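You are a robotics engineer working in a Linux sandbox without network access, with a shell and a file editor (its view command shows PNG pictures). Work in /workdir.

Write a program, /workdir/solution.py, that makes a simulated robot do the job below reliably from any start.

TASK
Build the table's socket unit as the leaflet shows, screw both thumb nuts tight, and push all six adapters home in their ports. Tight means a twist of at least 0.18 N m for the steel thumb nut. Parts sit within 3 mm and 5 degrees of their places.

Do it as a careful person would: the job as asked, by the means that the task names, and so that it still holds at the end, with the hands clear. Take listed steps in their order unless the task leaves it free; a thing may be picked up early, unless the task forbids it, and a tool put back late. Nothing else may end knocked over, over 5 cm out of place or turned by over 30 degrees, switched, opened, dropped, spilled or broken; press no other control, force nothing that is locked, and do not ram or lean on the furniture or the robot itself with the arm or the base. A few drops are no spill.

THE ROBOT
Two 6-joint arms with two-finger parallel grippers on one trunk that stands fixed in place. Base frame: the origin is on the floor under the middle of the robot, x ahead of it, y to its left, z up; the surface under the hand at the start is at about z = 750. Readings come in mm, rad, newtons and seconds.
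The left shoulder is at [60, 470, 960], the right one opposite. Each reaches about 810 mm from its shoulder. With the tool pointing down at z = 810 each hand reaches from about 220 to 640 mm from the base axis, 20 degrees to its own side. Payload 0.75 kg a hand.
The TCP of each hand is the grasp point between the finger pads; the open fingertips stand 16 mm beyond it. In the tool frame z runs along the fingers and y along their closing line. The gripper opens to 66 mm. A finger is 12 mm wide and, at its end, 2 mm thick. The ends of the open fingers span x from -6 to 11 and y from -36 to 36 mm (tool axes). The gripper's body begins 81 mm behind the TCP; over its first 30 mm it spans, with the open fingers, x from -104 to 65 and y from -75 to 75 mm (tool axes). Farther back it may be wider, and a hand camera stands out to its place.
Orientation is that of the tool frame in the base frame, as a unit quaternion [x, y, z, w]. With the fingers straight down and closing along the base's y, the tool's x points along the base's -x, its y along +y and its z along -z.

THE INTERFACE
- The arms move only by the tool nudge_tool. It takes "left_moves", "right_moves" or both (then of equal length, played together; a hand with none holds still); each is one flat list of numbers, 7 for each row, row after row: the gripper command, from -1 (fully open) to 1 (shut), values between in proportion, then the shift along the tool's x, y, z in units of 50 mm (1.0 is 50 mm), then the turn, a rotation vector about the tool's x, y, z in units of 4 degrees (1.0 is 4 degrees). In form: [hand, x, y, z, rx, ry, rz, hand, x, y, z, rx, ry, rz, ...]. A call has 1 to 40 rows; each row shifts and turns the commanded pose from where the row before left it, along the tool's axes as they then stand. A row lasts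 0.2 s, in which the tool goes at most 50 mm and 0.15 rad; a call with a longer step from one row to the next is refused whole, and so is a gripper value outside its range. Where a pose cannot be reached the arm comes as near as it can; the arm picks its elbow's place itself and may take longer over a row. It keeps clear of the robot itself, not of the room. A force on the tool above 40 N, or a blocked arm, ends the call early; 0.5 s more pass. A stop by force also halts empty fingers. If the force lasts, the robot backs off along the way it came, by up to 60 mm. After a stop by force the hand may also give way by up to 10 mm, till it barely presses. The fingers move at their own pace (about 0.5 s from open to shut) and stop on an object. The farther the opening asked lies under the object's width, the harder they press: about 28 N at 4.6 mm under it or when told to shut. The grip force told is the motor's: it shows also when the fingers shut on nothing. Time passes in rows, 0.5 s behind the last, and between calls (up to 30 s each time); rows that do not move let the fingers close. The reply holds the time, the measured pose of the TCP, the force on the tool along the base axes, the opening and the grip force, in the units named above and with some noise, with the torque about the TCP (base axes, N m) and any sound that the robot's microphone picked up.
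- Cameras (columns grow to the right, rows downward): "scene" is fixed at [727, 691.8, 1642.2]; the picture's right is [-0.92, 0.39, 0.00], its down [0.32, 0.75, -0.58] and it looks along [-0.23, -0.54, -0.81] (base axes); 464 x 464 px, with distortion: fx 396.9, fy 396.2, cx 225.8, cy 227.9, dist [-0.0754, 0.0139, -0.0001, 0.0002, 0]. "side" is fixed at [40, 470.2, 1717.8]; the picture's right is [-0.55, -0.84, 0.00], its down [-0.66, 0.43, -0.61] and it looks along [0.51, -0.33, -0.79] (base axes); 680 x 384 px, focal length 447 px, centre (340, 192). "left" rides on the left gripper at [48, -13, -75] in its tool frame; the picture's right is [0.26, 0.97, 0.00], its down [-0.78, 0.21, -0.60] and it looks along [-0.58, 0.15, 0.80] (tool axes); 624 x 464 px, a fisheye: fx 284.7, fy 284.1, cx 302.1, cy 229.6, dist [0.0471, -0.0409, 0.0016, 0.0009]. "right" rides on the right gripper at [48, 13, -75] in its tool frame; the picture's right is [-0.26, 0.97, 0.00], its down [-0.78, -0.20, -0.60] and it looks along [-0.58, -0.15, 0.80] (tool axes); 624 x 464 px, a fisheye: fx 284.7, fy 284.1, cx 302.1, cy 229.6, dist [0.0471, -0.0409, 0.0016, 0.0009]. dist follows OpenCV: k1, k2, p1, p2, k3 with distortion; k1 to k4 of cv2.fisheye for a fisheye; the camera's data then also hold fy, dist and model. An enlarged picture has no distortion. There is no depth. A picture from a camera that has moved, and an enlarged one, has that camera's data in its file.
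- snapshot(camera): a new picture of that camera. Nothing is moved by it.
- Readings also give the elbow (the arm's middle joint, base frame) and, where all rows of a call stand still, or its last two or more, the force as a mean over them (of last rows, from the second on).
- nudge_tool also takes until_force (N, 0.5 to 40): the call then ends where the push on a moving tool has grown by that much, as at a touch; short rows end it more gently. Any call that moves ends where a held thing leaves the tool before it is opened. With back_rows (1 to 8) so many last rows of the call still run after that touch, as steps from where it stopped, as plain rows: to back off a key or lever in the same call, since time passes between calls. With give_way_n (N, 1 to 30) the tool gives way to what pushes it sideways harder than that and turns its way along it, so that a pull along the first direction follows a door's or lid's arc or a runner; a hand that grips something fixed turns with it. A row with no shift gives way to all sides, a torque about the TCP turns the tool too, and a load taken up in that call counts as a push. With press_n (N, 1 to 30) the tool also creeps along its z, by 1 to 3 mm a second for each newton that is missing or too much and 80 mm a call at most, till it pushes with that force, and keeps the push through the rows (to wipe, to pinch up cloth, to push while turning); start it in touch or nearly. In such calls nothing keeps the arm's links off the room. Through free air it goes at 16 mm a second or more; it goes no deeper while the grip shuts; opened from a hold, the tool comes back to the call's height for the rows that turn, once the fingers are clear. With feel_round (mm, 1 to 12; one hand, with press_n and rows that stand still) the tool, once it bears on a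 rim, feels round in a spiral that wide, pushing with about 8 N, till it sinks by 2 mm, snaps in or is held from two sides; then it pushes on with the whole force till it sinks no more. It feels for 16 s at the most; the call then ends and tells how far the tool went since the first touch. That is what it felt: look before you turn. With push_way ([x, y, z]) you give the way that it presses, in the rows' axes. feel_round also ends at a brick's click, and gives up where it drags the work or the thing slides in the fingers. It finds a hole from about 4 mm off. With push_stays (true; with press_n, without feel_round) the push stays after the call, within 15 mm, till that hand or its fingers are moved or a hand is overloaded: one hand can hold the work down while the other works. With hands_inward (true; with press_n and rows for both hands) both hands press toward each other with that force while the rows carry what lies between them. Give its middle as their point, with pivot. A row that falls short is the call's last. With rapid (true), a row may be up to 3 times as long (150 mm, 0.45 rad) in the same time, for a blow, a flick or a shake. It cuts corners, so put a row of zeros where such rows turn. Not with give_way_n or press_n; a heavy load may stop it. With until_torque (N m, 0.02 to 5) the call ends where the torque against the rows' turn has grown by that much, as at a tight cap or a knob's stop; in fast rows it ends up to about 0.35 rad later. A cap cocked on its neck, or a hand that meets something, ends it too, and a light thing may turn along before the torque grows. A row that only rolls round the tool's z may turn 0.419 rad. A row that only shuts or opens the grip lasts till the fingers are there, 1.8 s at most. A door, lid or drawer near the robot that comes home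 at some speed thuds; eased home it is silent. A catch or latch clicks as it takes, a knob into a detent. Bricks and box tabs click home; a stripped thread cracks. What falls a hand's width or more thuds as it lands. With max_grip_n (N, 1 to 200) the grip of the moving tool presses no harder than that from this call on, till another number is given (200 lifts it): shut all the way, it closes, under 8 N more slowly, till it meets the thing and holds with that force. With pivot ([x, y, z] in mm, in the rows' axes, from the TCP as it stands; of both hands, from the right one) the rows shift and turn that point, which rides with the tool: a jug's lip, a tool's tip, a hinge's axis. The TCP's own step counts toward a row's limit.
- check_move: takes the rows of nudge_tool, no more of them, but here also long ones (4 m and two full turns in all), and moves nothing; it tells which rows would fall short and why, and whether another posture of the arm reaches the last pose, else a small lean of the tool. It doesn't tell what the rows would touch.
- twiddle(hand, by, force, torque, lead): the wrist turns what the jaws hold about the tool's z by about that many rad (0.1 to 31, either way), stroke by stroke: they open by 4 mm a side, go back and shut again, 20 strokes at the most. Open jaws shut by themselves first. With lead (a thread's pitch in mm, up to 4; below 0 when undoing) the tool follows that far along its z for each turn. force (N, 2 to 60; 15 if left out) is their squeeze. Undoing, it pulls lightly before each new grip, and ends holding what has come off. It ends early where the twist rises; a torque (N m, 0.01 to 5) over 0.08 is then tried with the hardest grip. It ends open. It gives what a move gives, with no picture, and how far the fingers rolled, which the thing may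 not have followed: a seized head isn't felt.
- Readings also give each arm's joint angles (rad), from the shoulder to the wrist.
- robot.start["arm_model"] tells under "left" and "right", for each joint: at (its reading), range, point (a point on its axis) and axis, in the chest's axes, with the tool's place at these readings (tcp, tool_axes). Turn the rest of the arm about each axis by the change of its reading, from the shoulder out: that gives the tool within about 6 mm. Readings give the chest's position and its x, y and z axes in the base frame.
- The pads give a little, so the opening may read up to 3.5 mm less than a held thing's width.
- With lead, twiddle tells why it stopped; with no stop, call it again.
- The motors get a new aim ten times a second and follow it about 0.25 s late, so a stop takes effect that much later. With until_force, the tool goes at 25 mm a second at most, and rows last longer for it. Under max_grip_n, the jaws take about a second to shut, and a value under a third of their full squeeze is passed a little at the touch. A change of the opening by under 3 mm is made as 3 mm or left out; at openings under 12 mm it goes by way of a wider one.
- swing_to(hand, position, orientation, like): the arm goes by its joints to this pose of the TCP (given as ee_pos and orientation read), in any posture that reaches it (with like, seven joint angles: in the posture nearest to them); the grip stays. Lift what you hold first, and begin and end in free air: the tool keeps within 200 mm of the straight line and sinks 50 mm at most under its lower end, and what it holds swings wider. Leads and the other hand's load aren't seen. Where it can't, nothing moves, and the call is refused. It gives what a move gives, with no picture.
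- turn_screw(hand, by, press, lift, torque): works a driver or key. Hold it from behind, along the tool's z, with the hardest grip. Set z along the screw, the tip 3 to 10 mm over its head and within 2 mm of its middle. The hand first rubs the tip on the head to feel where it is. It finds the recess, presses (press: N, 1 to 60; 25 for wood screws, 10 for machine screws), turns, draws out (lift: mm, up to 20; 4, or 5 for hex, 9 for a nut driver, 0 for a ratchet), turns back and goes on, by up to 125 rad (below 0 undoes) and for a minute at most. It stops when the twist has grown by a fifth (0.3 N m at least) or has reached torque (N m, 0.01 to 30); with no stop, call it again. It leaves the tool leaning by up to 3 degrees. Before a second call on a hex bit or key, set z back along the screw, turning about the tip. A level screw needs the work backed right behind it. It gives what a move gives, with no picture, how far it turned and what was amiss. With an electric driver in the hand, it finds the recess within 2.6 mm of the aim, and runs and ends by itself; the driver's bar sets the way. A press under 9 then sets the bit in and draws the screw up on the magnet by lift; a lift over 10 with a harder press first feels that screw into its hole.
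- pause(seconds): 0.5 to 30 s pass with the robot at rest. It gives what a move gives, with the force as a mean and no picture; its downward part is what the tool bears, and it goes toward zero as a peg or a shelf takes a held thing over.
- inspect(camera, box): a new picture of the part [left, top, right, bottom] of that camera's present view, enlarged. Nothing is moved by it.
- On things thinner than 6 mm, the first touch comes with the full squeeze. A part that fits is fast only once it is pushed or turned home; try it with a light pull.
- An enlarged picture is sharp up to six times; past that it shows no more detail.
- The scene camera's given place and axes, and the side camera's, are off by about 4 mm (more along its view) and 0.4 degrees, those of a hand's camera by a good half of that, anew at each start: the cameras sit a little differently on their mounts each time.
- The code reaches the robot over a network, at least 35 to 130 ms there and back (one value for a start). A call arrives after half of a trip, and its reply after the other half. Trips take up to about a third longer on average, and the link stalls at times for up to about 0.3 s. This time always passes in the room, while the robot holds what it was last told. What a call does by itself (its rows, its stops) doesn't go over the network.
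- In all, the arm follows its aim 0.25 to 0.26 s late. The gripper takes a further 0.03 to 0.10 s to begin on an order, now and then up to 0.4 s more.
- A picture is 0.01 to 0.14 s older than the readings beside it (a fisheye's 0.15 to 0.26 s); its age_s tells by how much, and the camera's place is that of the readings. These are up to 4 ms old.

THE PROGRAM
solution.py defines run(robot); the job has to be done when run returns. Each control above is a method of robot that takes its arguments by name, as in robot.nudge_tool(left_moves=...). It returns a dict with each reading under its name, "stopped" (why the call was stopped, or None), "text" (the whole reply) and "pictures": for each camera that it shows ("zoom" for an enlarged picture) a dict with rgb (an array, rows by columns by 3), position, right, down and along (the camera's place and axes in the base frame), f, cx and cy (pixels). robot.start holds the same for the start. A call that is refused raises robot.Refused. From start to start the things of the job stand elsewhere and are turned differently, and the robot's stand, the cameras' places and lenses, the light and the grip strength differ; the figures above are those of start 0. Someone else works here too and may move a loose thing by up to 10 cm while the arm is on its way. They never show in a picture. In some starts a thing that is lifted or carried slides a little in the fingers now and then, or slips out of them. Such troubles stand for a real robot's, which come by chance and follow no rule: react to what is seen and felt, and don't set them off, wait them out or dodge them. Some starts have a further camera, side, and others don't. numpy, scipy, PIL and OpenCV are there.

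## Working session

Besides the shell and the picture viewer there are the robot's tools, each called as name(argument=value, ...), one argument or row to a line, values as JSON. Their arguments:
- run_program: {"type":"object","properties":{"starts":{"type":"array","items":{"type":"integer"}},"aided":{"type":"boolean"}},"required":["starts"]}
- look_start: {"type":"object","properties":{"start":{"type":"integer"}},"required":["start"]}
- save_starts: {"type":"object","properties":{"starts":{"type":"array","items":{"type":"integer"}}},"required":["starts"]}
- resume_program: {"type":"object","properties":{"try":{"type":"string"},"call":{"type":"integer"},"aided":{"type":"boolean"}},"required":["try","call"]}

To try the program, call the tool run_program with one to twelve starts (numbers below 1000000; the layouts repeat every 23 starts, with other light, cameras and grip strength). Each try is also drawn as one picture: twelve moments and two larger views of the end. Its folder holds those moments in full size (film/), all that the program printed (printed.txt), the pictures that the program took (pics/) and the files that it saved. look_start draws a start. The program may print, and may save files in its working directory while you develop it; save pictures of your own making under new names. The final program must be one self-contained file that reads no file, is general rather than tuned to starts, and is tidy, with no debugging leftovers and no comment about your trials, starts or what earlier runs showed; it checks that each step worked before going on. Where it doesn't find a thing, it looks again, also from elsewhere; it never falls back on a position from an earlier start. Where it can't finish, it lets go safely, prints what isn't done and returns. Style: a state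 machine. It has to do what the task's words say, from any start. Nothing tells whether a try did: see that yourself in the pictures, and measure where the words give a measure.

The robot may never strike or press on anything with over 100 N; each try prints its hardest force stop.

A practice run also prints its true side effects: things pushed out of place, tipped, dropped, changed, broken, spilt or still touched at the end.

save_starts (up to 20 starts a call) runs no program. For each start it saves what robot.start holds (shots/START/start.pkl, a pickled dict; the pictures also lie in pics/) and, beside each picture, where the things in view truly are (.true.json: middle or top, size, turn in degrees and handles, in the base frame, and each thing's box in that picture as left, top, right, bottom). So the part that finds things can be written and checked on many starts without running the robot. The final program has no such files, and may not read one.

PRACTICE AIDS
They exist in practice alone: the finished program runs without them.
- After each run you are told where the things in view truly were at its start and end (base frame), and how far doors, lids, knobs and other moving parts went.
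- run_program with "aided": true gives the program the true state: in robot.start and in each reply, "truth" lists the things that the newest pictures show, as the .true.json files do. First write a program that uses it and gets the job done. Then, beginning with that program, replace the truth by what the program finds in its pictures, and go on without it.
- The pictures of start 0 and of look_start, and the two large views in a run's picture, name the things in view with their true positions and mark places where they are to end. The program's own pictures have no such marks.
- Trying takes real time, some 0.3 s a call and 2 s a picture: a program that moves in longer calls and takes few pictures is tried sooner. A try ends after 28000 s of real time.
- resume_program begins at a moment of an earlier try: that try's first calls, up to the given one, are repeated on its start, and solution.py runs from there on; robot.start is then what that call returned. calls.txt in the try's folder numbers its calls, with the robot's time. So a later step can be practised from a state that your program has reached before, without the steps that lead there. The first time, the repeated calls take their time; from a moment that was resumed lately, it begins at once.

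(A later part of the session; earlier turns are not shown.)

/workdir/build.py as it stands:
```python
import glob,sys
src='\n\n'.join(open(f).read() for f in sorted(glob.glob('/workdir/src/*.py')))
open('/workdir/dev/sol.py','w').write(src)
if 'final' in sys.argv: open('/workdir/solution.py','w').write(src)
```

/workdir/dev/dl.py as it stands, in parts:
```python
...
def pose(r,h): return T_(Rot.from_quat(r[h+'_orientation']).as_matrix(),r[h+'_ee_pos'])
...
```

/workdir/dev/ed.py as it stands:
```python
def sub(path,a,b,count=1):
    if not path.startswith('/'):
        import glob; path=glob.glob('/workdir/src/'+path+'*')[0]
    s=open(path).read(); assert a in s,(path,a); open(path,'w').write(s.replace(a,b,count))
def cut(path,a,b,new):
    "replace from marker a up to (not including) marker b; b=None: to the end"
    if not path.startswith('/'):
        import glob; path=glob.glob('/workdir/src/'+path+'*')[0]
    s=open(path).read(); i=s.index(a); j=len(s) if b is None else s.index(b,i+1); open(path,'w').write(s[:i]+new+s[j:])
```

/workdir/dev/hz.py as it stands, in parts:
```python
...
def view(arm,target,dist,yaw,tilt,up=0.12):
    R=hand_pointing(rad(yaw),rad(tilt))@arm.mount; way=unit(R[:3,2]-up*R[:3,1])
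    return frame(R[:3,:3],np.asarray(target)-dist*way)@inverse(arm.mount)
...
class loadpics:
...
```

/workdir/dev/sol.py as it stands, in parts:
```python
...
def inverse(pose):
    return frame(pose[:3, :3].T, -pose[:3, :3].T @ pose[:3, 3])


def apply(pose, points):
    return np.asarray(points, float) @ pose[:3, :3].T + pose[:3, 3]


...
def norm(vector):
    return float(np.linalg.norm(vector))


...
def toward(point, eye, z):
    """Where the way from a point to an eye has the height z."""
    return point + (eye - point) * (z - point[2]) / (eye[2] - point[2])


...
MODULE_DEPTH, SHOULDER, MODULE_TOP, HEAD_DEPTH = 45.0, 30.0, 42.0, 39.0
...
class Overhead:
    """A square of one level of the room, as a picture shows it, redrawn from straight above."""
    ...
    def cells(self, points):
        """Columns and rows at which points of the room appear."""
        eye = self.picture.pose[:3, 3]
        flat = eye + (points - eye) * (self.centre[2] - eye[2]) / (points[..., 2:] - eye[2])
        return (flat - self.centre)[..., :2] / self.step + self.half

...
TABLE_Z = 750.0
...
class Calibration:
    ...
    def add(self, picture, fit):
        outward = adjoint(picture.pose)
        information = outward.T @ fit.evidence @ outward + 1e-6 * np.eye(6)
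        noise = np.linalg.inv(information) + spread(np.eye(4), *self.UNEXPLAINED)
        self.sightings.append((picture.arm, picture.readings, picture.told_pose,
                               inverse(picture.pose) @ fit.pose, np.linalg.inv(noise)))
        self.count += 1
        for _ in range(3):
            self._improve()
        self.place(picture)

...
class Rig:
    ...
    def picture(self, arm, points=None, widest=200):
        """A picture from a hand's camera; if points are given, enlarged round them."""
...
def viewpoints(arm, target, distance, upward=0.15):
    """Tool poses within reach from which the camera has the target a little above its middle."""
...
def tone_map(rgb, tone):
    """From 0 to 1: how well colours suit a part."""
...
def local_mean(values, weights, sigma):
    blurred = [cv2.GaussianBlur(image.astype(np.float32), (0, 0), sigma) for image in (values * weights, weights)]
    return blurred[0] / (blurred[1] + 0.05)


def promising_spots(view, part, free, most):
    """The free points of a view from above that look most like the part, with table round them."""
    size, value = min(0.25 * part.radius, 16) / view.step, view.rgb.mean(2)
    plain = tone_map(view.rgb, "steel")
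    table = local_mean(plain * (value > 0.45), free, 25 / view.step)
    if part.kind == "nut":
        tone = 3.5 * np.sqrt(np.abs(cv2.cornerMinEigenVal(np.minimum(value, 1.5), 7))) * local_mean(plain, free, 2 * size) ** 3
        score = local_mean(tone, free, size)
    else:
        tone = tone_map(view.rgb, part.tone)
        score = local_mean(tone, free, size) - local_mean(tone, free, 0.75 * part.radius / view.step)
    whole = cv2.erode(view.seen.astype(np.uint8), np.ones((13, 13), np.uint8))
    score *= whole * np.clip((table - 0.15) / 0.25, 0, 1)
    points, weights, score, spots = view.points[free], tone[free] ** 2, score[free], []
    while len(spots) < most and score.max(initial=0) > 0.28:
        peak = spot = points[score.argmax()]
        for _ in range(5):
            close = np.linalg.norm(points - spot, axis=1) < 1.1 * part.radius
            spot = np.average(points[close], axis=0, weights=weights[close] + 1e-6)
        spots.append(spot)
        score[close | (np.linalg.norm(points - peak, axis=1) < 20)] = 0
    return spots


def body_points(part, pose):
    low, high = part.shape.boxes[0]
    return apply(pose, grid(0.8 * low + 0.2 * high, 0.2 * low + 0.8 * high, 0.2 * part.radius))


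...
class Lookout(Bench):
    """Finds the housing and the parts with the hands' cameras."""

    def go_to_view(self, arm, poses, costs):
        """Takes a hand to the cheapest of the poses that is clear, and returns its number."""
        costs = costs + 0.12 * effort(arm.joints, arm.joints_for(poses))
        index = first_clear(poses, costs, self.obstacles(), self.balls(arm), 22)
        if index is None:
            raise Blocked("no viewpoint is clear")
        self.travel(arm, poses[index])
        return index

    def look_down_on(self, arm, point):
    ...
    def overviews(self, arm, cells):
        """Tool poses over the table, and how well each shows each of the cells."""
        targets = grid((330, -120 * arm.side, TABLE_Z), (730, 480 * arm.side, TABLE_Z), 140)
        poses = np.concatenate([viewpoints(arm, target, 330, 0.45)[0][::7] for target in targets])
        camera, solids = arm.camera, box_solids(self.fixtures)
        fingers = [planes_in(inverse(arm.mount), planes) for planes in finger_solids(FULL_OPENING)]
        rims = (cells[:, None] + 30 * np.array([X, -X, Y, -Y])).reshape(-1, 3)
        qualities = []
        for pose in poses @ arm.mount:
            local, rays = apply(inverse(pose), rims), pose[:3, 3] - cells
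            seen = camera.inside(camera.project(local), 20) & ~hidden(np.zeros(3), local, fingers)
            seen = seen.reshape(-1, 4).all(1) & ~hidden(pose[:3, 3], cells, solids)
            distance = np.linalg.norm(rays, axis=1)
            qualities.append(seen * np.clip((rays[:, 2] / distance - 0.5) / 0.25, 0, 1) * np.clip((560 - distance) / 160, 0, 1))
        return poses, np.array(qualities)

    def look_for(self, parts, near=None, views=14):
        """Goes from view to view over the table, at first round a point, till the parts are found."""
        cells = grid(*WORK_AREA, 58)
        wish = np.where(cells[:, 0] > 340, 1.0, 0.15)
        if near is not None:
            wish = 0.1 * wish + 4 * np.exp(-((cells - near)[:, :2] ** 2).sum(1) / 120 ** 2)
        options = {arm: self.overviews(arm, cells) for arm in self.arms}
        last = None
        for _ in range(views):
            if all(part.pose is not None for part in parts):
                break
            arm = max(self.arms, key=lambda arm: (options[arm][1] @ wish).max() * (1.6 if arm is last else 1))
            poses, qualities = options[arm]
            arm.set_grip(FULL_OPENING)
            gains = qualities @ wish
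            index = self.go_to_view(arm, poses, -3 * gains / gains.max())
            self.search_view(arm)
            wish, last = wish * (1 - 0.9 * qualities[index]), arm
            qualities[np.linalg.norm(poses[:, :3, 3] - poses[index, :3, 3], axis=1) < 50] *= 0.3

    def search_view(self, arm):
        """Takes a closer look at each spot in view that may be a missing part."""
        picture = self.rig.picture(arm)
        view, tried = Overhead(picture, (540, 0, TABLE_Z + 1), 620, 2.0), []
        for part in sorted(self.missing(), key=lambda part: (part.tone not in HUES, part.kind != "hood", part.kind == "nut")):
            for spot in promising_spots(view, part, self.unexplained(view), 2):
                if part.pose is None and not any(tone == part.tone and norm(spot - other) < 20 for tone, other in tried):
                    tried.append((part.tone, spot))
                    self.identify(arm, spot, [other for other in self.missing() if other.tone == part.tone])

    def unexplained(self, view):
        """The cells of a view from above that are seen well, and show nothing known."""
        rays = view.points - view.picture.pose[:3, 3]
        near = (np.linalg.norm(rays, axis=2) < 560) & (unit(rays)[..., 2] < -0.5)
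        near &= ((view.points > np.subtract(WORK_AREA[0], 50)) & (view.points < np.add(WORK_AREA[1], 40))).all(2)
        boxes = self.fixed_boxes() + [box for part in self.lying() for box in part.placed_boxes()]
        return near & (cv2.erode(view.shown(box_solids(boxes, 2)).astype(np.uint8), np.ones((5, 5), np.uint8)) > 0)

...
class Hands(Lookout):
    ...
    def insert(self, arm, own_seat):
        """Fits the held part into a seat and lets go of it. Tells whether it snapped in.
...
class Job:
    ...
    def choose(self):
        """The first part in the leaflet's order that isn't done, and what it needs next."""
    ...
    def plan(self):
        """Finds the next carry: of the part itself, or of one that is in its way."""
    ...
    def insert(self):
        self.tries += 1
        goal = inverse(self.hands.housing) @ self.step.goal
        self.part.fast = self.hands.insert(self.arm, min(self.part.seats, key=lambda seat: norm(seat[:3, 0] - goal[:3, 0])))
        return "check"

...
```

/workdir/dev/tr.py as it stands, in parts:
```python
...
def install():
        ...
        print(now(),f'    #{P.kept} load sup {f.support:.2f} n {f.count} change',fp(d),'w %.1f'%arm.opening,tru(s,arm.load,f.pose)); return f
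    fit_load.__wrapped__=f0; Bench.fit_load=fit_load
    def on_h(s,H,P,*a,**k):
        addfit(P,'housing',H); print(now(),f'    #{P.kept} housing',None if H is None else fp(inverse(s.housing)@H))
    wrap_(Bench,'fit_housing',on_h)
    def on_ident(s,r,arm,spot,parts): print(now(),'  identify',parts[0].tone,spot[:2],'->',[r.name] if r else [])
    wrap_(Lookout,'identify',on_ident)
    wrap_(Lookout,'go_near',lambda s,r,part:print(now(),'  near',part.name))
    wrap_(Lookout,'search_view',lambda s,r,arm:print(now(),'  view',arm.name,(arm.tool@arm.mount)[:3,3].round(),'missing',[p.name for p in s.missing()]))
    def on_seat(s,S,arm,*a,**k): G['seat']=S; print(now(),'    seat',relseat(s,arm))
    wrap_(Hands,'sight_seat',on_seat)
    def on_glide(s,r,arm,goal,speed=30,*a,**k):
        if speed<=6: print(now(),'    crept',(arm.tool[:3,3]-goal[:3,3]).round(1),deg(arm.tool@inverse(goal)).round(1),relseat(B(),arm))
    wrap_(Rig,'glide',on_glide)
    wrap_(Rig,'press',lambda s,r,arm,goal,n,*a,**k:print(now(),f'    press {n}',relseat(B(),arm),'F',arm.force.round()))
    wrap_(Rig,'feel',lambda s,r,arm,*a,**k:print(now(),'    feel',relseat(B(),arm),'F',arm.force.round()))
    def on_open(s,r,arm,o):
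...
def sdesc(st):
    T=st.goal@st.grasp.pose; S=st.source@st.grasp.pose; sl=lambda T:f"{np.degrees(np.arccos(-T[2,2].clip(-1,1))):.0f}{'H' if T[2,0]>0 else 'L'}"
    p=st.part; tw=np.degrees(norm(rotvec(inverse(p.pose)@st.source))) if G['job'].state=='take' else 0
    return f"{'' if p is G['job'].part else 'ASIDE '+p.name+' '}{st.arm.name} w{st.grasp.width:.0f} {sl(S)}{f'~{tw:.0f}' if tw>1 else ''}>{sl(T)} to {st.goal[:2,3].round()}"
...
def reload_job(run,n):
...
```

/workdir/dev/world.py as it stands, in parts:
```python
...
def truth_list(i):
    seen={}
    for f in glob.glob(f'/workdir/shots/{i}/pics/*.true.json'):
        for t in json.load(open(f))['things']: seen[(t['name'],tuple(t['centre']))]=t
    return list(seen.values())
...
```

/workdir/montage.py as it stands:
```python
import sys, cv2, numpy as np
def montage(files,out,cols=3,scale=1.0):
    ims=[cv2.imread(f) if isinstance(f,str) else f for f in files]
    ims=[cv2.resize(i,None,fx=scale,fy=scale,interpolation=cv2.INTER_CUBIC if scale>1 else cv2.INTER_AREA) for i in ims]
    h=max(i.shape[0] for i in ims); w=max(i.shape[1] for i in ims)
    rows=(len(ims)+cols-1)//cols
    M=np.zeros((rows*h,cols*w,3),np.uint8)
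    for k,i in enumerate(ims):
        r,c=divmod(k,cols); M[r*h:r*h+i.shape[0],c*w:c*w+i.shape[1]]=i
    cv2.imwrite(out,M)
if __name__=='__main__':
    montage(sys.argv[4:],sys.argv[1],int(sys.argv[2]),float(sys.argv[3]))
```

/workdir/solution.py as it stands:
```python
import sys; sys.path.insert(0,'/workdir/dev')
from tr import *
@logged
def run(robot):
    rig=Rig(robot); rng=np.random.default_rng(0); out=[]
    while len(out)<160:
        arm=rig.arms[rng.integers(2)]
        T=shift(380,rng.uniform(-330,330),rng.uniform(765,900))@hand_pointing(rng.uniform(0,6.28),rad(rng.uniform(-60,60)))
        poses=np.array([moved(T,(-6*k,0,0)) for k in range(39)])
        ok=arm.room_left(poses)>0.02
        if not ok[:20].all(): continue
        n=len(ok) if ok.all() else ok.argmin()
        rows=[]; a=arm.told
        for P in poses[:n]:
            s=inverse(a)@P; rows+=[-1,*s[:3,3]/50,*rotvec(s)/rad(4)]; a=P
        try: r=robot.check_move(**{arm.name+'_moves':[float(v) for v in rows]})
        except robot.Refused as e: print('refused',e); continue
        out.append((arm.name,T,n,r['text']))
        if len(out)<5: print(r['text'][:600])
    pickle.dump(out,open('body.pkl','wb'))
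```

```bash
cd /workdir/dev; python3 lg.py 032_start105 +view +identify\ black +near +"black module" +TROUBLE | cut -c1-125 | awk 'NR<=14 || (NR>20 && NR<60)'; sed -n 1,75p ../src/30_vision.py
```

```text
== 032_start105
67.6 #17 black module sup 0.59 n 52 moved [-30.9 27.4 0.3] [0.3 -0.2 119.9] T[391 -385 769] y59 t90
67.6 #17 black module sup 0.67 n 129 moved [9.1 -37.5 -16.4] [67.8 70.2 -68.7] T[391 -385 769] y59 t90
67.6 identify black [408.4 -460.7] -> []
67.6 #18 black module sup 0.39 n 81 moved [0.5 -10.9 -1.1] [-0.2 0.6 37.8] T[555 -345 795] y-90 t0
67.6 #18 black module sup 0.58 n 32 moved [0.8 -33.1 19.9] [86.8 28.3 28.3] T[555 -345 795] y-90 t0
67.6 identify black [554.7 -320.5] -> []
67.6 view right [532 -321 1066] missing ['black module' 'white module' 'red module' 'blue module' 'green module' 'yellow modu
85 #32 black module sup 0.93 n 82 moved [8.9 24.6 1.3] [-0.4 0.3 90.9] T[600 360 776] y-90 t0
85 #32 black module sup 0.91 n 65 moved [-11.5 3.4 -2.4] [0.6 -0.7 91] T[600 360 776] y-90 t0
85 identify black [598.2 345.0] -> []
85 #33 black module sup 0.58 n 41 moved [7.6 -26.7 -1.4] [-0.4 0.1 98.2] T[510 255 776] y-90 t0
85 #33 black module sup 0.95 n 59 moved [6.7 -46.1 15.3] [68.8 69.5 70.2] T[510 255 776] y-90 t0
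85 identify black [503.4 296.8] -> []
96 identify black [505.1 299.1] -> []
96 view left [614 314 1072] missing ['black module' 'grey hood' 'left nut' 'red plug']
103.1 #43 black module sup 0.28 n 134 moved [18.6 -23.7 -2.5] [-0.6 0.2 91.4] T[555 -255 786] y-90 t0
103.1 #43 black module sup 0.34 n 111 moved [22.3 -37.8 17.9] [90.1 4.3 4.5] T[555 -255 786] y-90 t0
103.1 identify black [606 -208.4] -> []
103.1 #44 black module sup 0.37 n 129 moved [-11.8 21.5 6.4] [0.9 -0.6 91.2] T[500 -255 790] y-90 t0
103.1 #44 black module sup 0.51 n 90 moved [-35.7 -3.1 -5.5] [-69.6 68.9 69.4] T[500 -255 790] y-90 t0
103.1 identify black [504.4 -210.3] -> []
103.1 view left [537 21 1036] missing ['black module' 'left nut' 'red plug']
112.8 #47 black module sup 0.60 n 129 moved [16.6 12.3 -3.3] [0.6 -0.1 91.5] T[391 -385 769] y59 t90
112.8 #47 black module sup 0.78 n 105 moved [19.7 -11.4 21.3] [68.1 70.8 69.5] T[391 -385 769] y59 t90
112.8 identify black [412.8 -478.4] -> []
112.8 view right [478 -572 1066] missing ['black module']
121.3 #50 black module sup 0.43 n 122 moved [29.1 -26.8 1.3] [0.2 0.2 37.4] T[555 -345 795] y-90 t0
121.3 #50 black module sup 0.52 n 92 moved [31.0 -46.9 17.5] [86.3 29.8 30.2] T[555 -345 795] y-90 t0
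121.3 identify black [503.5 -288.4] -> []
121.3 #51 black module sup 0.54 n 40 moved [26.8 -6.0 -3.1] [0.4 -0.3 144.6] T[555 -255 786] y-90 t0
121.3 #51 black module sup 0.62 n 63 moved [19.1 -32.2 18.5] [85.1 34 33.6] T[555 -255 786] y-90 t0
121.3 identify black [590.1 -248.7] -> []
121.3 view right [636 -359 1043] missing ['black module']
131.3 #53 black module sup 0.39 n 180 moved [-26.7 -25.0 0.2] [0.1 -0.3 1.2] T[500 -255 790] y-90 t0
131.3 #53 black module sup 0.61 n 68 moved [-4.3 6.0 3.0] [-70 68.4 70.5] T[500 -255 790] y-90 t0
131.3 identify black [482.8 -211.4] -> []
131.3 #54 black module sup 0.50 n 84 moved [-7.1 25.7 -0.5] [0.2 -0.2 90.8] T[391 -385 769] y59 t90
131.3 #54 black module sup 0.63 n 64 moved [-13.5 17.7 -6.7] [-4.3 89.8 4.2] T[391 -385 769] y59 t90
131.3 identify black [417.1 -452.0] -> []
131.3 view right [460 -77 1070] missing ['black module']
139.7 #56 black module sup 0.96 n 67 moved [-12.0 24.6 2.5] [-0.7 -1.4 91.3] T[600 360 776] y-90 t0
139.7 #56 black module sup 0.88 n 63 moved [7.8 -50.0 -4.2] [0.7 0.5 -88.6] T[600 305 776] y-90 t0
139.7 identify black [611.4 337.9] -> []
139.7 view left [589 419 1042] missing ['black module']
144.3 #58 black module sup 0.52 n 73 moved [-14.4 10.7 -1.9] [0.4 -0.2 92] T[474 421 771] y-149 t0
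144.3 #58 black module sup 0.54 n 73 moved [15.9 -3.6 19.3] [90.1 0.6 0.6] T[474 421 771] y-149 t0
144.3 identify black [267.3 613.0] -> []
144.3 #59 black module sup 0.47 n 104 moved [-6.1 -23.2 -2.1] [-0.5 0.6 90.9] T[420 345 776] y-90 t0
144.3 #59 black module sup 0.62 n 123 moved [-1.4 -29.8 20.7] [68.4 70.4 69.6] T[420 345 776] y-90 t0
144.3 identify black [415.2 393.9] -> []
144.3 view left [522 501 1037] missing ['black module']
153 #61 black module sup 0.47 n 108 moved [-28.5 -13.2 0.2] [-0.3 -0.1 91.2] T[391 -385 769] y59 t90
# ---------------------------------------------------------------- pictures and edge fitting

class Picture:
    """One picture with its lens. Colours are scaled so that the table top is about (1, 1, 1)."""

    def __init__(self, data, table_colour=None):
        self.f, self.fy = data["f"], data.get("fy", data["f"])
        self.centre = np.array([data["cx"], data["cy"]], float)
        self.lens, self.dist = data.get("model"), data.get("dist")
        axes = np.c_[data["right"], data["down"], data["along"]]
        self.told_pose = frame(Rotation.from_matrix(axes).as_matrix(), data["position"])
        self.pose = self.told_pose
        self.doubt = spread(self.pose, 0.4, 5.0)
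        self.blockers = []
        rgb = np.asarray(data["rgb"], np.float32)
        self.table_colour = self._grey(rgb) if table_colour is None else table_colour
        self.rgb = cv2.GaussianBlur(rgb, (0, 0), 0.6) / self.table_colour
        self.size = np.array(rgb.shape[1::-1])

    @staticmethod
    def _grey(rgb):
        pixels = rgb[::4, ::4].reshape(-1, 3)
        top = pixels.max(1)
        pixels = pixels[(top - pixels.min(1) < 0.22 * top) & (top > 0.55 * np.percentile(top, 97))]
        return np.median(pixels, axis=0).astype(np.float32) if len(pixels) > 50 else np.float32([140] * 3)

    def project(self, points):
        """Pixels of points given in the camera's axes."""
        xy, z = points[..., :2], points[..., 2:]
        if self.lens == "fisheye":
            radius = np.linalg.norm(xy, axis=-1, keepdims=True) + 1e-9
            angle = np.arctan2(radius, z)
            flat = xy / radius * angle * np.polyval([*self.dist[::-1], 1], angle ** 2)
        else:
            flat = xy / np.maximum(z, 1e-3)
            if self.lens:
                flat = flat * np.polyval([*self.dist[1::-1], 1], np.minimum((flat ** 2).sum(-1, keepdims=True), 1))
        return self.centre + flat * (self.f, self.fy)

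    def pixels(self, points):
        return self.project(apply(inverse(self.pose), points))

    def rays(self, pixels):
        """Directions of pixels, in the room's axes."""
        flat = (np.asarray(pixels, float) - self.centre) / (self.f, self.fy)
        bent = np.linalg.norm(flat, axis=-1, keepdims=True) + 1e-9
        true = bent
        if self.lens:
            terms = [*(self.dist[::-1] if self.lens == "fisheye" else self.dist[1::-1]), 1]
            for _ in range(8):
                true = bent / np.polyval(terms, true ** 2)
        angle = true if self.lens == "fisheye" else np.arctan(true)
        return np.concatenate([flat / bent * np.sin(angle), np.cos(angle)], -1) @ self.pose[:3, :3].T

    def on_level(self, pixels, z):
        """Where pixels meet the level z."""
        rays, eye = self.rays(pixels), self.pose[:3, 3]
        return eye + rays * (z - eye[2]) / np.minimum(rays[..., 2:], -0.02)

    def inside(self, pixels, margin=3):
        ok = ((pixels > margin) & (pixels < self.size - 1 - margin)).all(-1)
        if self.lens == "fisheye":
            ok &= np.linalg.norm(pixels - self.centre, axis=-1) < 1.07 * self.f
        return ok

    def shows(self, points, solids=()):
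        """Which points of the room lie in the picture with nothing known before them."""
        local = apply(inverse(self.pose), points)
        return ((local[:, 2] > 5) & self.inside(self.project(local))
                & ~hidden(np.zeros(3), local, self.blockers) & ~hidden(self.pose[:3, 3], points, solids))

    def colours(self, pixels):
        grid = np.asarray(pixels, np.float32)
        flat = grid.reshape(-1, grid.shape[-2], 2)
        return cv2.remap(self.rgb, flat, None, cv2.INTER_LINEAR,
```

```bash
cd /workdir/dev; python3 lg.py 032_start105 +"black module sup 0.[89]" | cut -c1-125 | head -30; python3 - <<'EOF'
from tr import *
for t in truth_list(105%23):
    if 'module' in t['name']: print(t['name'],t['centre'],t['yaw'])
PP=loadpics('032_start105'); print([i for i in range(len(PP.L)) if PP.L[i].lens=='fisheye'])
EOF
cat sq.py
```

```text
== 032_start105
85 #32 black module sup 0.93 n 82 moved [8.9 24.6 1.3] [-0.4 0.3 90.9] T[600 360 776] y-90 t0
85 #32 black module sup 0.91 n 65 moved [-11.5 3.4 -2.4] [0.6 -0.7 91] T[600 360 776] y-90 t0
85 #33 black module sup 0.95 n 59 moved [6.7 -46.1 15.3] [68.8 69.5 70.2] T[510 255 776] y-90 t0
96 #38 black module sup 0.88 n 77 moved [-0.2 -29.0 -1.3] [1.7 -0.5 90.9] T[600 305 776] y-90 t0
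96 #39 black module sup 0.87 n 42 moved [-6.8 -28.6 -3.6] [0 0.1 93.6] T[510 255 776] y-90 t0
96 #39 black module sup 0.86 n 75 moved [5.4 -55.0 16.8] [89.3 -0.4 2.3] T[510 255 776] y-90 t0
139.7 #56 black module sup 0.96 n 67 moved [-12.0 24.6 2.5] [-0.7 -1.4 91.3] T[600 360 776] y-90 t0
139.7 #56 black module sup 0.88 n 63 moved [7.8 -50.0 -4.2] [0.7 0.5 -88.6] T[600 305 776] y-90 t0
177.6 #72 black module sup 0.93 n 54 moved [-11.9 -2.0 20.8] [71.7 65.1 65.1] T[603 430 772] y-97 t0
231.9 #93 black module sup 0.90 n 55 moved [6.8 -23.3 -3.3] [-1 0.8 91] T[510 255 776] y-90 t0
231.9 #93 black module sup 0.92 n 53 moved [6.2 -41.5 14.4] [69 69.5 70.3] T[510 255 776] y-90 t0
237.1 #96 black module sup 0.99 n 84 moved [2.7 -46.5 19.8] [68.7 70 70.1] T[600 305 776] y-90 t0
237.1 #97 black module sup 0.84 n 58 moved [-3.7 -25.8 -0.8] [-0.5 0.7 91.1] T[510 255 776] y-90 t0
237.1 #97 black module sup 0.83 n 39 moved [5.7 -73.1 -0.6] [0.1 -1.2 -178.9] T[510 255 776] y-90 t0
261.1 #108 black module sup 0.92 n 43 moved [-15.9 27.6 -0.3] [0.1 -0.2 90.6] T[600 360 776] y-90 t0
284.7 #120 black module sup 0.83 n 33 moved [-11.9 -28.5 -0.1] [0 0.2 25.8] T[555 -255 786] y-90 t0
317.6 #135 black module sup 0.89 n 64 moved [5.3 -42.8 20.9] [68.6 70.3 69.6] T[600 305 776] y-90 t0
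317.6 #136 black module sup 0.96 n 52 moved [7.2 -22.2 -4.5] [-0.9 0.8 91.2] T[510 255 776] y-90 t0
317.6 #136 black module sup 0.91 n 55 moved [6.6 -40.3 15.5] [69.4 68.5 69.2] T[510 255 776] y-90 t0
322.5 #138 black module sup 0.99 n 84 moved [2.7 -46.7 19.6] [68.6 70 70] T[600 305 776] y-90 t0
322.5 #139 black module sup 0.86 n 52 moved [-6.9 -25.8 -0.8] [-0.5 0.6 91.3] T[510 255 776] y-90 t0
322.5 #139 black module sup 0.94 n 51 moved [-3.5 -45.7 19.5] [68.9 70 70.8] T[510 255 776] y-90 t0
355.7 #150 black module sup 0.89 n 45 moved [-15.3 28.1 0.0] [0.2 -0.2 90.8] T[600 360 776] y-90 t0
355.7 #150 black module sup 0.84 n 79 moved [-14.2 -47.3 13.5] [68.9 70.5 70.2] T[600 305 776] y-90 t0
360.1 #153 black module sup 0.93 n 50 moved [5.7 -45.1 15] [68.4 70.9 71.5] T[510 255 776] y-90 t0
360.1 #154 black module sup 0.87 n 52 moved [12.3 -23.7 -1.9] [-0.8 0.5 91] T[600 305 776] y-90 t0
360.1 #154 black module sup 0.84 n 65 moved [-12.3 8.6 0.0] [0.8 -0.8 90.6] T[600 360 776] y-90 t0
370.6 #159 black module sup 0.90 n 96 moved [-3.8 27.2 2.0] [0.1 0.3 84.3] T[603 430 772] y-97 t0
408.5 #177 black module sup 0.91 n 57 moved [4.4 -40.7 22.4] [68.4 70 69.9] T[510 255 776] y-90 t0
switch module [603.0, 430.0, 772.0] -97.0
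mains module [420.0, 345.0, 776.0] -90.0
mains module [510.0, 255.0, 776.0] -90.0
data module [600.0, 360.0, 776.0] -90.0
video module [474.0, 421.0, 771.0] -149.0
network module [773.0, 333.0, 771.0] -48.0
audio module [600.0, 305.0, 776.0] -90.0
[0, 5, 10, 24, 35, 41, 45, 49, 52, 55, 57, 60, 63, 66, 69, 71, 89, 92, 95, 98, 101, 104, 107, 110, 113, 116, 119, 122, 125, 128, 131, 134, 137, 140, 143, 146, 149, 152, 155, 158, 161, 164, 167, 170, 173, 176, 179, 182, 185, 188, 191, 194, 197, 200, 203, 206, 209, 212, 215, 218, 221, 224, 227, 230, 233, 236, 239, 242, 245, 248, 251, 254, 257, 260, 263, 266, 269, 272, 275, 278, 281, 284, 287, 290, 293, 296, 299, 302, 305, 308, 311, 314, 317, 320, 323, 326, 329, 332, 335, 338, 341, 344, 347, 350, 353, 356, 359, 362, 365, 368, 371, 374, 377, 380, 383, 386, 389, 392, 395, 398, 401, 404, 407, 410, 413, 416, 419, 422, 425, 428, 431, 434, 436, 439, 442, 445, 448, 451, 454, 457, 460, 463, 466, 469, 472, 475, 478, 481, 484, 487, 490, 493, 496, 499, 502, 505, 508, 511, 514, 517, 520, 523, 526, 529, 532, 535, 538, 541, 544, 547]
"sq.py cols scale RUN:idx,idx ... montage across runs"
from hz import *
from dv import overlay
from montage import montage
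ims=[]
for a in sys.argv[3:]:
    run,idx=a.split(':'); L=loadpics(run)
    for i in map(int,idx.split(',')):
        im=overlay(L[i],getattr(L[i],'fits',[])); cv2.putText(im,f'{run[-7:]} {i} {L[i].tag}',(5,24),0,0.8,(0,255,255),2); ims.append(im)
montage(ims,'/workdir/v/m.png',int(sys.argv[1]),float(sys.argv[2]))
```

```bash
cd /workdir/dev; python3 sq.py 3 0.62 032_start105:24,35,55,57,71,158
```

```text
(no output)
```

View /workdir/v/m.png

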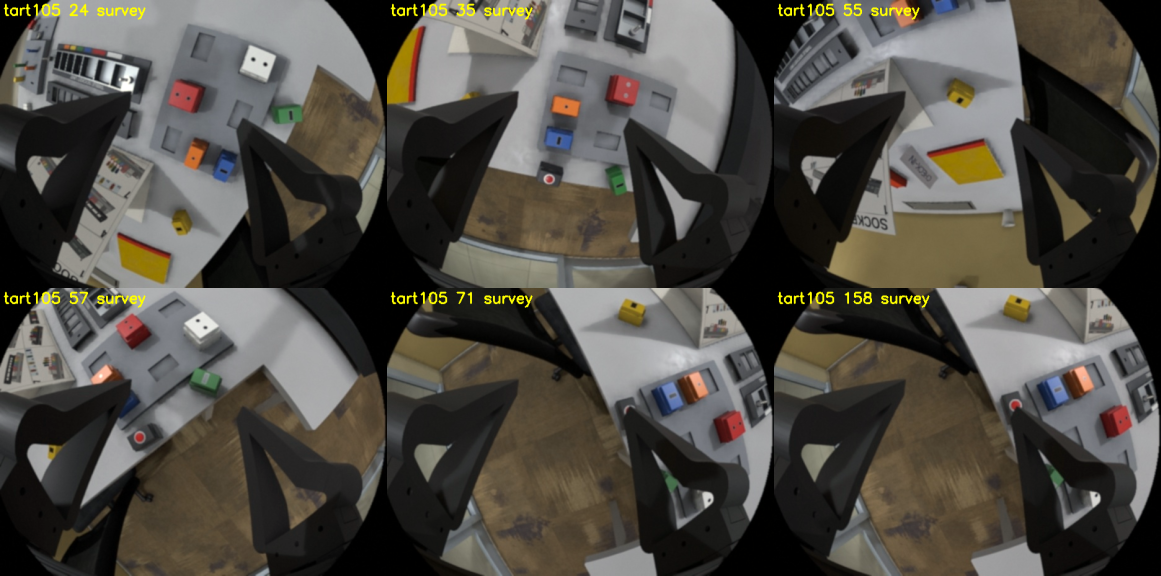

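```bash
cd /workdir/dev; cat > /tmp/e4.py <<'EOF'
import sys; sys.path.insert(0,'/workdir/dev')
from ed import *
cut('75','def promising_spots(','def body_points','''def patches(view, colour, radius, free, most):
    """The free points of a view from above that look most like a thing of this colour and size, with table round it."""
    size, value = min(0.25 * radius, 16) / view.step, view.rgb.mean(2)
    plain = tone_map(view.rgb, "steel")
    table = local_mean(plain * (value > 0.45), free, 25 / view.step)
    if colour == "steel":
        tone = 3.5 * np.sqrt(np.abs(cv2.cornerMinEigenVal(np.minimum(value, 1.5), 7))) * local_mean(plain, free, 2 * size) ** 3
        score = local_mean(tone, free, size)
    else:
        tone = tone_map(view.rgb, colour)
        score = local_mean(tone, free, size) - local_mean(tone, free, 0.75 * radius / view.step)
    whole = cv2.erode(view.seen.astype(np.uint8), np.ones((13, 13), np.uint8))
    score *= whole * np.clip((table - 0.15) / 0.25, 0, 1)
    points, weights, score, spots = view.points[free], tone[free] ** 2, score[free], []
    while len(spots) < most and score.max(initial=0) > 0.28:
        peak = spot = points[score.argmax()]
        for _ in range(5):
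            close = np.linalg.norm(points - spot, axis=1) < 1.1 * radius
            spot = np.average(points[close], axis=0, weights=weights[close] + 1e-6)
        spots.append(spot)
        score[close | (np.linalg.norm(points - peak, axis=1) < 20)] = 0
    return spots


def promising_spots(view, part, free, most):
    """Spots of the table before which the part may lie. The switch module also shows by its red button."""
    spots, eye = patches(view, part.tone, part.radius, free, most), view.picture.pose[:3, 3]
    if part.tone != "black":
        return spots
    buttons = [toward(spot, eye, TABLE_Z + MODULE_TOP) for spot in patches(view, "red", 12.0, free, most - 1)]
    return [toward(button - MODULE_TOP / 2 * Z, eye, TABLE_Z + 1) for button in buttons] + spots


''')
sub('75','''        poses = np.concatenate([viewpoints(arm, target, 330, 0.45)[0][::7] for target in targets])''','''        poses = np.concatenate([viewpoints(arm, target, 330, 0.45)[0][self.searches % 7::7] for target in targets])''')
sub('75','''    def look_for(self, parts, near=None, views=14):
        """Goes from view to view over the table, at first round a point, till the parts are found."""''','''    def look_for(self, parts, near, most):
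        """Goes from view to view over the table, at first round a point, till the parts are found.

        In each view it tries so many spots for each missing part."""''')
sub('75','''        last = None
        for _ in range(views):''','''        last, self.searches = None, self.searches + 1
        for _ in range(14):''')
sub('75','            self.search_view(arm)\n','            self.search_view(arm, most)\n')
sub('75','def search_view(self, arm):','def search_view(self, arm, most):')
sub('75','self.unexplained(view), 2):','self.unexplained(view), most):')
sub('75','''        for _ in range(3):
            if any(part.pose is None for part in parts):
                self.look_for(parts, near)''','''        for most in (2, 3, 4):
            if any(part.pose is None for part in parts):
                self.look_for(parts, near, most)''')
sub('75','''    """Finds the housing and the parts with the hands' cameras."""
''','''    """Finds the housing and the parts with the hands' cameras."""

    searches = 0
''')
EOF
python3 /tmp/e4.py; cd ..; python3 build.py; cd dev; sed -i "s/wrap_(Lookout,'search_view',lambda s,r,arm:/wrap_(Lookout,'search_view',lambda s,r,arm,most:/" tr.py; cat > t10.py <<'EOF'
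from tr import *
for run in ('032_start105','032_start104','032_start107','032_start110','032_start113'):
    PP=loadpics(run); cks=sorted(int(os.path.basename(f)[:4]) for f in glob.glob(f'/workdir/runs/{run}/ck/*.pkl')); b=reload_job(run,cks[0]).hands
    part=b.parts[0]; true=np.array([t['centre'] for t in truth_list(int(run[-3:])%23) if t['name']=='switch module'][0]); part.pose=None; out=[]
    for i in [i for i in range(8,len(PP.L)) if PP.L[i].lens=='fisheye'][:16]:
        P=PP[i]; view=Overhead(P,(540,0,TABLE_Z+1),620,2.0); free=b.unexplained(view); eye=P.pose[:3,3]
        S=promising_spots(view,part,free,2); c=view.cells(true).round().astype(int)
        vis=(0<=c).all() and (c<len(free)).all() and free[c[1],c[0]]
        out.append((i,int(vis),[int(norm(toward(s,eye,771)-true)) for s in S]))
    print(run,[o for o in out if o[1]],'| unseen',[len(o[2]) for o in out if not o[1]])
EOF
python3 t10.py
```

```text
032_start105 [(35, 1, [11, 90, 159]), (57, 1, [9, 362, 184])] | unseen [2, 2, 2, 2, 2, 2, 2, 2, 2, 2, 1, 2, 2, 2]
032_start104 [(32, 1, [4, 94, 6]), (40, 1, [7, 8, 530]), (41, 1, [6, 89, 5])] | unseen [2, 2, 2, 2]
032_start107 [(10, 1, [8, 5, 659]), (22, 1, [7, 319, 6]), (33, 1, [5, 279, 7]), (54, 1, [64, 65, 289])] | unseen [2]
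032_start110 [(10, 1, [1, 315, 5]), (23, 1, [7, 521, 7]), (41, 1, [1, 8, 102]), (45, 1, [1, 318, 441]), (141, 1, [200, 164])] | unseen [2, 2, 2]
032_start113 [(35, 1, [10, 460, 6]), (48, 1, [8, 85, 11]), (51, 1, [6, 7, 79]), (59, 1, [7, 88, 14]), (60, 1, [9, 6, 168])] | unseen [2, 2, 2, 2, 2, 2, 2, 2, 1, 3]
```

```bash
cd /workdir/dev; cat st.py; python3 st.py 032 | cut -c1-240; python3 lg.py 032 +TROUBLE | cut -c1-90 | tr '\n' ';' | sed 's/TROUBLE//g; s/==/\n/g' | cut -c1-900
```

```text
"st.py RUNprefix: per-run summary of inserts that needed more than one attempt, pulls, end"
import sys,re,glob
for f in sorted(glob.glob(f'/workdir/runs/{sys.argv[1]}*/log.txt'),key=lambda f:int(re.search(r'start(\d+)',f).group(1))):
    L=open(f).read().split('\n'); out=[]; cur=None; pulls=[]; t=0
    def close():
        if cur and (cur[2]>1 or cur[3]): out.append(f"{cur[0]}@{cur[1]:.0f}:{cur[2]}a{cur[3]}f")
    for l in L:
        m=re.match(r'\s*(\d+\.\d) ',l); t=float(m.group(1)) if m else t
        m=re.search(r'\] ([A-Z_]+) ?(\w+ \w+)?',l)
        if m and re.search(r'\[\d+\] [A-Z]',l):
            if cur: cur[2]-=1
            close(); cur=[m.group(2).replace(' module','M').replace(' plug','P').replace(' nut','N'),t,0,0] if m.group(1)=='INSERT' else None
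            if m.group(1)=='PRESS_HOME': out.append('HOME-'+m.group(2).split()[0])
            if m.group(1)=='TIGHTEN': pulls.append('|')
        if cur and '    seat ' in l: cur[2]+=1
        if cur and '    feel ' in l: cur[3]+=1
        m=re.search(r'PULL (-?\d+)',l)
        if m: pulls.append(m.group(1))
    print(f.split('/')[-2][4:],f'{t:.0f}s',' '.join(out),' PULLS',' '.join(pulls))
start104 1753s blackM@170:3a3f blackM@271:1a1f orangeM@511:1a1f grey hood@589:1a1f rightN@651:1a1f leftN@1025:2a1f blueP@1576:1a1f yellowP@1675:1a1f  PULLS | 26 29 | 29 37
start105 1209s   PULLS 
start106 2913s blackM@193:1a1f blueM@362:1a1f greenM@435:3a3f yellowM@594:1a2f orangeM@758:1a1f orangeM@824:1a2f orangeM@961:1a2f orangeM@1030:1a2f orangeM@1100:1a2f orangeM@1285:1a1f leftN@2017:1a1f blueP@2580:2a0f greenP@2705:1a1f orangeP
start107 1628s redM@250:2a0f blueM@296:1a1f yellowM@443:2a2f rightN@678:1a1f leftN@1022:1a1f  PULLS | 31 28 | 4 19 28
start108 1711s whiteM@211:1a1f blueM@334:1a1f greenM@378:1a1f yellowM@424:1a1f orangeM@512:1a1f rightN@678:1a1f leftN@1067:1a1f  PULLS | 27 28 | 29 19
start109 1670s redM@230:1a2f greenM@382:1a1f yellowM@466:2a1f orangeM@560:1a1f rightN@695:1a1f leftN@1060:1a1f blueP@1496:1a1f greenP@1541:2a0f  PULLS | 23 28 | 28 31
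start110 1700s blueM@301:2a0f yellowM@430:1a1f orangeM@507:1a1f  PULLS | 29 29 | 25 25
start111 1868s whiteM@202:1a1f blueM@308:2a0f greenM@354:1a1f whiteP@1295:3a4f whiteP@1384:4a2f whiteP@1509:1a1f whiteP@1616:2a1f whiteP@1671:3a0f whiteP@1761:3a3f  PULLS | 24 28 | 26 32
start112 1529s redM@236:2a1f yellowM@452:1a1f orangeM@540:1a1f grey hood@623:1a1f  PULLS | 25 35 | 27 29
start113 1701s blueM@323:1a1f greenM@365:1a1f yellowM@434:1a1f rightN@620:1a1f leftN@1012:1a1f orangeP@1650:1a1f  PULLS | 27 27 | 14 3 24 29
start114 1668s greenM@315:1a1f yellowM@445:2a1f yellowM@515:1a1f blueP@1500:1a1f  PULLS | 24 26 | 30 24
start122 1828s blackM@172:1a1f redM@256:1a1f blueM@297:1a1f yellowM@419:1a1f orangeM@495:1a1f leftN@1094:1a1f blueP@1593:2a1f greenP@1665:2a1f orangeP@1771:1a1f  PULLS | 26 27 | 30 38

 032_start104;268.2  the black module doesn't go in;1389.7  the white plug couldn't be fitted as it was held;
 032_start105;663.6  the black module wasn't found;934  the black module wasn't found;1202.5  the black module wasn't found;
 032_start106;320.4  the blue module needs another grasp;529.9  the green module has shifted in the fingers;624.5  the yellow module doesn't go all the way in;791.1  the orange module has shifted in the fingers;860.3  the orange module doesn't go all the way in;928.5  the orange module has shifted in the fingers;997.4  the orange module doesn't go all the way in;1064.5  the orange module doesn't go all the way in;1141.9  the orange module doesn't go all the way in;1210.3  the orange module has shifted in the fingers;1316.3  the orange module has shifted in the fingers;
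 032_start107;147.7  the black module isn't where it was;
 032_start108;537.8  the orange module has shifted in the fingers;
 032_start109;272.7  the red module doesn't go all the way in;
 032_start110;556.8  the fingers missed the grey hood;609.4  the grey hood has left the fingers;1037.1  the left nut needs another grasp;
 032_start111;552.6  the fingers missed the grey hood;1127.6  stop: the force on the tool passed its limit at 40 N (the readings are from;1165.8  the white plug couldn't be fitted as it was held;1203.3  the fingers didn't get round the white plug;1381  the white plug doesn't go in;1469.9  the white plug doesn't go all the way in;1488.6  the white plug couldn't be fitted as it was held;1558.8  the white plug doesn't go all the way in;1577  the white plug doesn't go all the way in;1595.6  the white plug couldn't be fitted as it was held;1668.2  the white plug doesn't go all the way in;1731.7  the white plug doesn't go in;1845.9  the white plug doesn't go in;
 032_start112;
 032_start113;953  the left nut has left the fingers;1470  stop: the held thing left the tool; the commanded pose is now the measured on;1470  the red plug has left the fingers;
 032_start114;383.8  the yellow module isn't where it was;408.9  the fingers didn't get round the yellow module;419.2  the fingers didn't get round the yellow module;431.2  the fingers didn't get round the yellow module;486.5  the yellow module has shifted in the fingers;
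 032_start122;1002.6  the left nut needs another grasp;1005.9  no way was found to handle the left nut;1024  the left nut needs another grasp;1027.3  no way was found to handle the left nut;
```

```bash
cd /workdir/dev; python3 lg.py 032_start122 990 1100 -crept -press | cut -c1-140 | head -50;  python3 lg.py 032_start110 535 640 -press | cut -c1-140 | head -40; python3 lg.py 032_start111 535 575 -press | cut -c1-140 | head -20
```

```text
== 032_start122
990.8 stroke 1 err [0.4 0.8 -3.5] lag 2 tw 34 w 24.1 F [-12 -10 4]
990.8 PULL 27 friction 6
995.8 [576] CHECK right nut
995.8 #147 housing [-0.1 0 0] r[-0.0 0.0 0]
995.8 #148 height -0.7 T[516 -142 801] y-50 t0
995.8 [578] TAKE left nut right w26 40L>40L to [320 100]
1002.6 #149 left nut sup 0.90 n 94 moved [-1.1 -0.8 -0.7] [-0.2 0.3 7.4] T[725 -273 758] y92 t0
1002.6 TROUBLE the left nut needs another grasp
1002.6 [580] RECOVER left nut
1005.9 TROUBLE no way was found to handle the left nut
1005.9 [582] RECOVER left nut
1005.9 [582] FIND left nut
1013 #151 left nut sup 0.78 n 88 moved [-2.4 -2.0 1.4] [0.1 0.2 0] T[725 -273 758] y92 t0
1013 identify steel [734.9 -269.2] -> ['left nut']
1013 view right [605 -382 1059] missing []
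1016.2 near left nut
1016.2 #152 left nut sup 0.80 n 89 moved [0.7 1.0 -1.2] [0.1 0.2 0.9] T[725 -273 758] y92 t0
1016.2 identify steel [733.9 -272.5] -> ['left nut']
1016.2 [587] TAKE left nut right w26 40L>40L to [320 100]
1024 #153 left nut sup 0.88 n 97 moved [-1.3 -1.2 0.4] [-0.4 0.5 -13.3] T[725 -273 758] y92 t0
1024 TROUBLE the left nut needs another grasp
1024 [589] RECOVER left nut
1027.3 TROUBLE no way was found to handle the left nut
1027.3 [591] RECOVER left nut
1027.3 [591] FIND left nut
1034.5 #155 left nut sup 0.80 n 90 moved [-2.0 -0.9 0.9] [0.2 0.1 -0.2] T[725 -273 758] y92 t0
1034.5 identify steel [735.5 -269.8] -> ['left nut']
1034.5 view right [604 -385 1055] missing []
1037.5 near left nut
1037.5 #156 left nut sup 0.80 n 89 moved [-0.0 0.2 -1.6] [-0.1 0.2 -1] T[725 -273 758] y92 t0
1037.5 identify steel [734.6 -272] -> ['left nut']
1037.5 [596] TAKE left nut right w26 40L>40L to [320 100]
1045.2 #157 left nut sup 0.87 n 95 moved [-1.0 -0.3 0.8] [0.2 0.6 0.8] T[725 -273 758] y92 t0
1052.5 shut 24.1 33.2
1055.4 #158 load sup 0.93 n 90 change [-1.3 -0.1 0.2] r[0.0 -0.0 -0.0] w 24.1 T[726 -273 803] y91 t1
1055.4 [607] LAY_DOWN left nut right w26 40L>40L to [320 100]
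1063.7 #159 load sup 0.88 n 88 change [0.1 0 0] r[-0.2 -0.0 0.0] w 24.1 T[316 100 803] y90 t0
1073.9 [615] TAKE left nut left w26 0L>0L to [522 144]
1084.1 #160 left nut sup 0.88 n 95 moved [4.2 3.5 -0.2] [-0.2 0.5 -8.1] T[319 104 758] y91 t0
1090.6 shut 24.5 32.7
1093.5 #161 load sup 0.66 n 101 change [0.5 0 -0.5] r[-0.0 0.4 -0.0] w 24.5 T[318 106 803] y91 t0
1093.5 [625] INSERT left nut left w26 0L>0L to [522 144]
1097.4 #162 load sup 0.86 n 100 change [-0.2 0.1 0.2] r[-0.0 -0.4 0.0] w 24.5 T[516 146 850] y10 t1
== 032_start110
536.2 [368] CHECK orange module
536.2 #134 housing [-0.1 -0.1 0.5] r[-0.0 0.0 0]
536.2 #135 orange module sup 0.87 n 104 moved [-0.0 -0.0 0.0] [-0.1 0 0] T[515 -110 779] y-90 t0
536.2 #135 height 0 T[515 -110 779] y-90 t0
536.2 [370] TAKE grey hood left w9 40H~32>25H to [295 100]
550 #136 grey hood sup 0.90 n 608 moved [-0.5 0.5 0.8] [0.3 0 0.1] T[621 30 760] y-89 t0
554.4 crept [0.7 0.3 -0.9] [-0.1 0 0.1]
555.4 shut 0 25.7
556.8 TROUBLE the fingers missed the grey hood
556.8 [378] RECOVER grey hood
559.9 [380] TAKE grey hood left w9 36H~10>35H to [295 100]
566.4 #137 grey hood sup 0.91 n 509 moved [0.0 -0.0 0.7] [0 -0.1 0] T[621 30 760] y-89 t0
570.9 crept [-0.9 0.3 0.1] [0.1 -0.1 -0.1]
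571.9 shut 8.4 33
574.8 #138 load sup 0.95 n 581 change [0.5 -0.4 0.2] r[1.8 0.2 1.1] w 8.4 T[620 29 802] y-89 t12
574.8 [389] LAY_DOWN grey hood left w9 35H>35H to [295 100]
580.6 #139 load sup 0.97 n 605 change [0.1 0 0.1] r[-0.1 0.0 -0.0] w 8.4 T[294 102 802] y-89 t0
590.2 [397] TAKE grey hood right w59 30L>30L to [515 -1]
599.8 #140 grey hood sup 0.90 n 420 moved [2.4 1.0 -1.1] [-0.1 0.4 0.7] T[299 98 760] y-89 t0
604.2 crept [-0.2 0.7 -0.7] [0.1 -0.3 -0.1]
605.8 shut 58.1 32.9
609.4 ! nudge_tool stop: the held thing left the tool; the commanded pose is now the measured one
609.4 TROUBLE the grey hood has left the fingers
609.4 [406] RECOVER grey hood
609.4 [406] FIND grey hood
621.4 #142 grey hood sup 0.96 n 294 moved [0.9 8.9 -1.6] [-0.1 -0.1 -89.1] T[297 93 760] y-89 t0
621.4 #142 grey hood sup 0.97 n 294 moved [-0.0 0.0 -0.0] [0 0 0] T[297 93 760] y-89 t0
621.4 identify grey [291.4 81.4] -> ['grey hood']
621.4 view left [425 144 1030] missing []
625 near grey hood
625 #143 grey hood sup 0.96 n 380 moved [-1.0 -0.6 -1.1] [0.1 -0.1 -89.2] T[297 93 760] y-89 t0
625 #143 grey hood sup 0.96 n 380 moved [-0.0 0.0 -0.0] [0 0 0] T[297 93 760] y-89 t0
625 identify grey [293.1 90.6] -> ['grey hood']
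625 [413] TAKE grey hood left w59 25H>25H to [515 -1]
628.9 #144 grey hood sup 0.90 n 777 moved [-0.2 0.1 1.2] [-0.1 0.4 0] T[297 93 760] y-89 t0
633.2 crept [0 -0.6 0.7] [-0.1 -0.2 0]
634.4 shut 58.4 33.1
637.3 #145 load sup 0.95 n 830 change [0.6 0 0.2] r[0.4 0.0 0.1] w 58.4 T[295 92 804] y-89 t0
637.3 [422] LAY_DOWN grey hood left w59 25H>25H to [295 -100]
== 032_start111
546.7 #127 grey hood sup 0.89 n 580 moved [-0.1 -0.3 1.8] [-0.1 0.3 0.2] T[615 0 760] y-90 t0
550.6 crept [0.1 0.6 -1] [0.2 0 0]
551.6 shut 0 20.2
552.6 TROUBLE the fingers missed the grey hood
552.6 [379] RECOVER grey hood
555.5 [381] TAKE grey hood left w9 34H~18>30H to [270 -100]
562.2 #128 grey hood sup 0.90 n 597 moved [-0.1 0.9 -0.4] [0.2 0 -0.1] T[615 0 760] y-90 t0
566.3 crept [1.1 -0.2 0] [0.2 0 0.1]
567.3 shut 8.6 24.9
570.1 #129 load sup 0.95 n 581 change [0.3 -0.6 -0.1] r[2.4 0.1 1.2] w 8.6 T[615 1 808] y-90 t20
570.1 [390] LAY_DOWN grey hood left w9 30H>30H to [270 -100]
```

```bash
cd /workdir/dev; grep -h -A4 "TAKE grey hood" ../runs/03[02]*/log.txt | grep -E "TAKE|shut" | sed -E 's/ +[0-9.]+ +//; s/\[[0-9]+\] TAKE grey hood //; s/ to .*//' | paste - - | grep "w9" | awk '{print $3,$5}' | tr '\n' ';'; cat > t11.py <<'EOF'
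from tr import *
for run,n in (('032_start110',370),('032_start111',371)):
    cks=sorted(int(os.path.basename(f)[:4]) for f in glob.glob(f'/workdir/runs/{run}/ck/*.pkl')); n=min(cks,key=lambda c:abs(c-n)); j=reload_job(run,n); b=j.hands
    j.state='choose'; j.state=j.choose(); j.state=j.plan(); st=j.step; G['job']=j; print(sdesc(st))
    T=inverse(st.part.pose)@st.source@st.grasp.pose
    print('tool in hood',T.round(2)); print('tips',apply(T,[(x,y,16) for x in(-5,6) for y in(-8,0,8)]).round(1))
EOF
python3 t11.py
```

```text
35H~18>30H 8.5;34H~18>30H 8.4;34H~18>30H 8.4;5H>5H w9;27.4 w9;27.0 w9;26.9 w9;21.2 w9;27.3 w9;27.8 w9;20.2 w9;27.0 w9;30.4 w9;29.0 w9;31.0 w9;32.8 w9;29.1 w9;32.8 left;34L~18>30L 8.4;30H~18>25H 8.4;40H~32>25H 0.0;36H~10>35H 8.4;43H~32>30H 0.0;34H~18>30H 8.6;34H~18>30H 8.3;35H~18>30H 8.3;30L>30L w9;34H~18>30H 8.4;left w9 40H~32>25H to [295. 100.]
tool in hood [[  0.91  -0.     0.42 -20.23]
 [ -0.22  -0.85   0.48  14.03]
 [  0.36  -0.53  -0.77  49.59]
 [  0.     0.     0.     1.  ]]
tips [[-18.   29.6  39.7]
 [-18.   22.8  35.5]
 [-18.   16.1  31.3]
 [ -8.   27.2  43.7]
 [ -8.   20.4  39.4]
 [ -8.   13.6  35.2]]
left w9 43H~32>30H to [ 270. -100.]
tool in hood [[  0.87   0.     0.5  -21.  ]
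 [ -0.26  -0.85   0.46  14.24]
 [  0.42  -0.53  -0.73  49.25]
 [  0.     0.     0.     1.  ]]
tips [[-17.3  29.7  39.6]
 [-17.3  22.9  35.4]
 [-17.3  16.1  31.1]
 [ -7.8  26.8  44.3]
 [ -7.8  20.   40. ]
 [ -7.8  13.2  35.8]]
```

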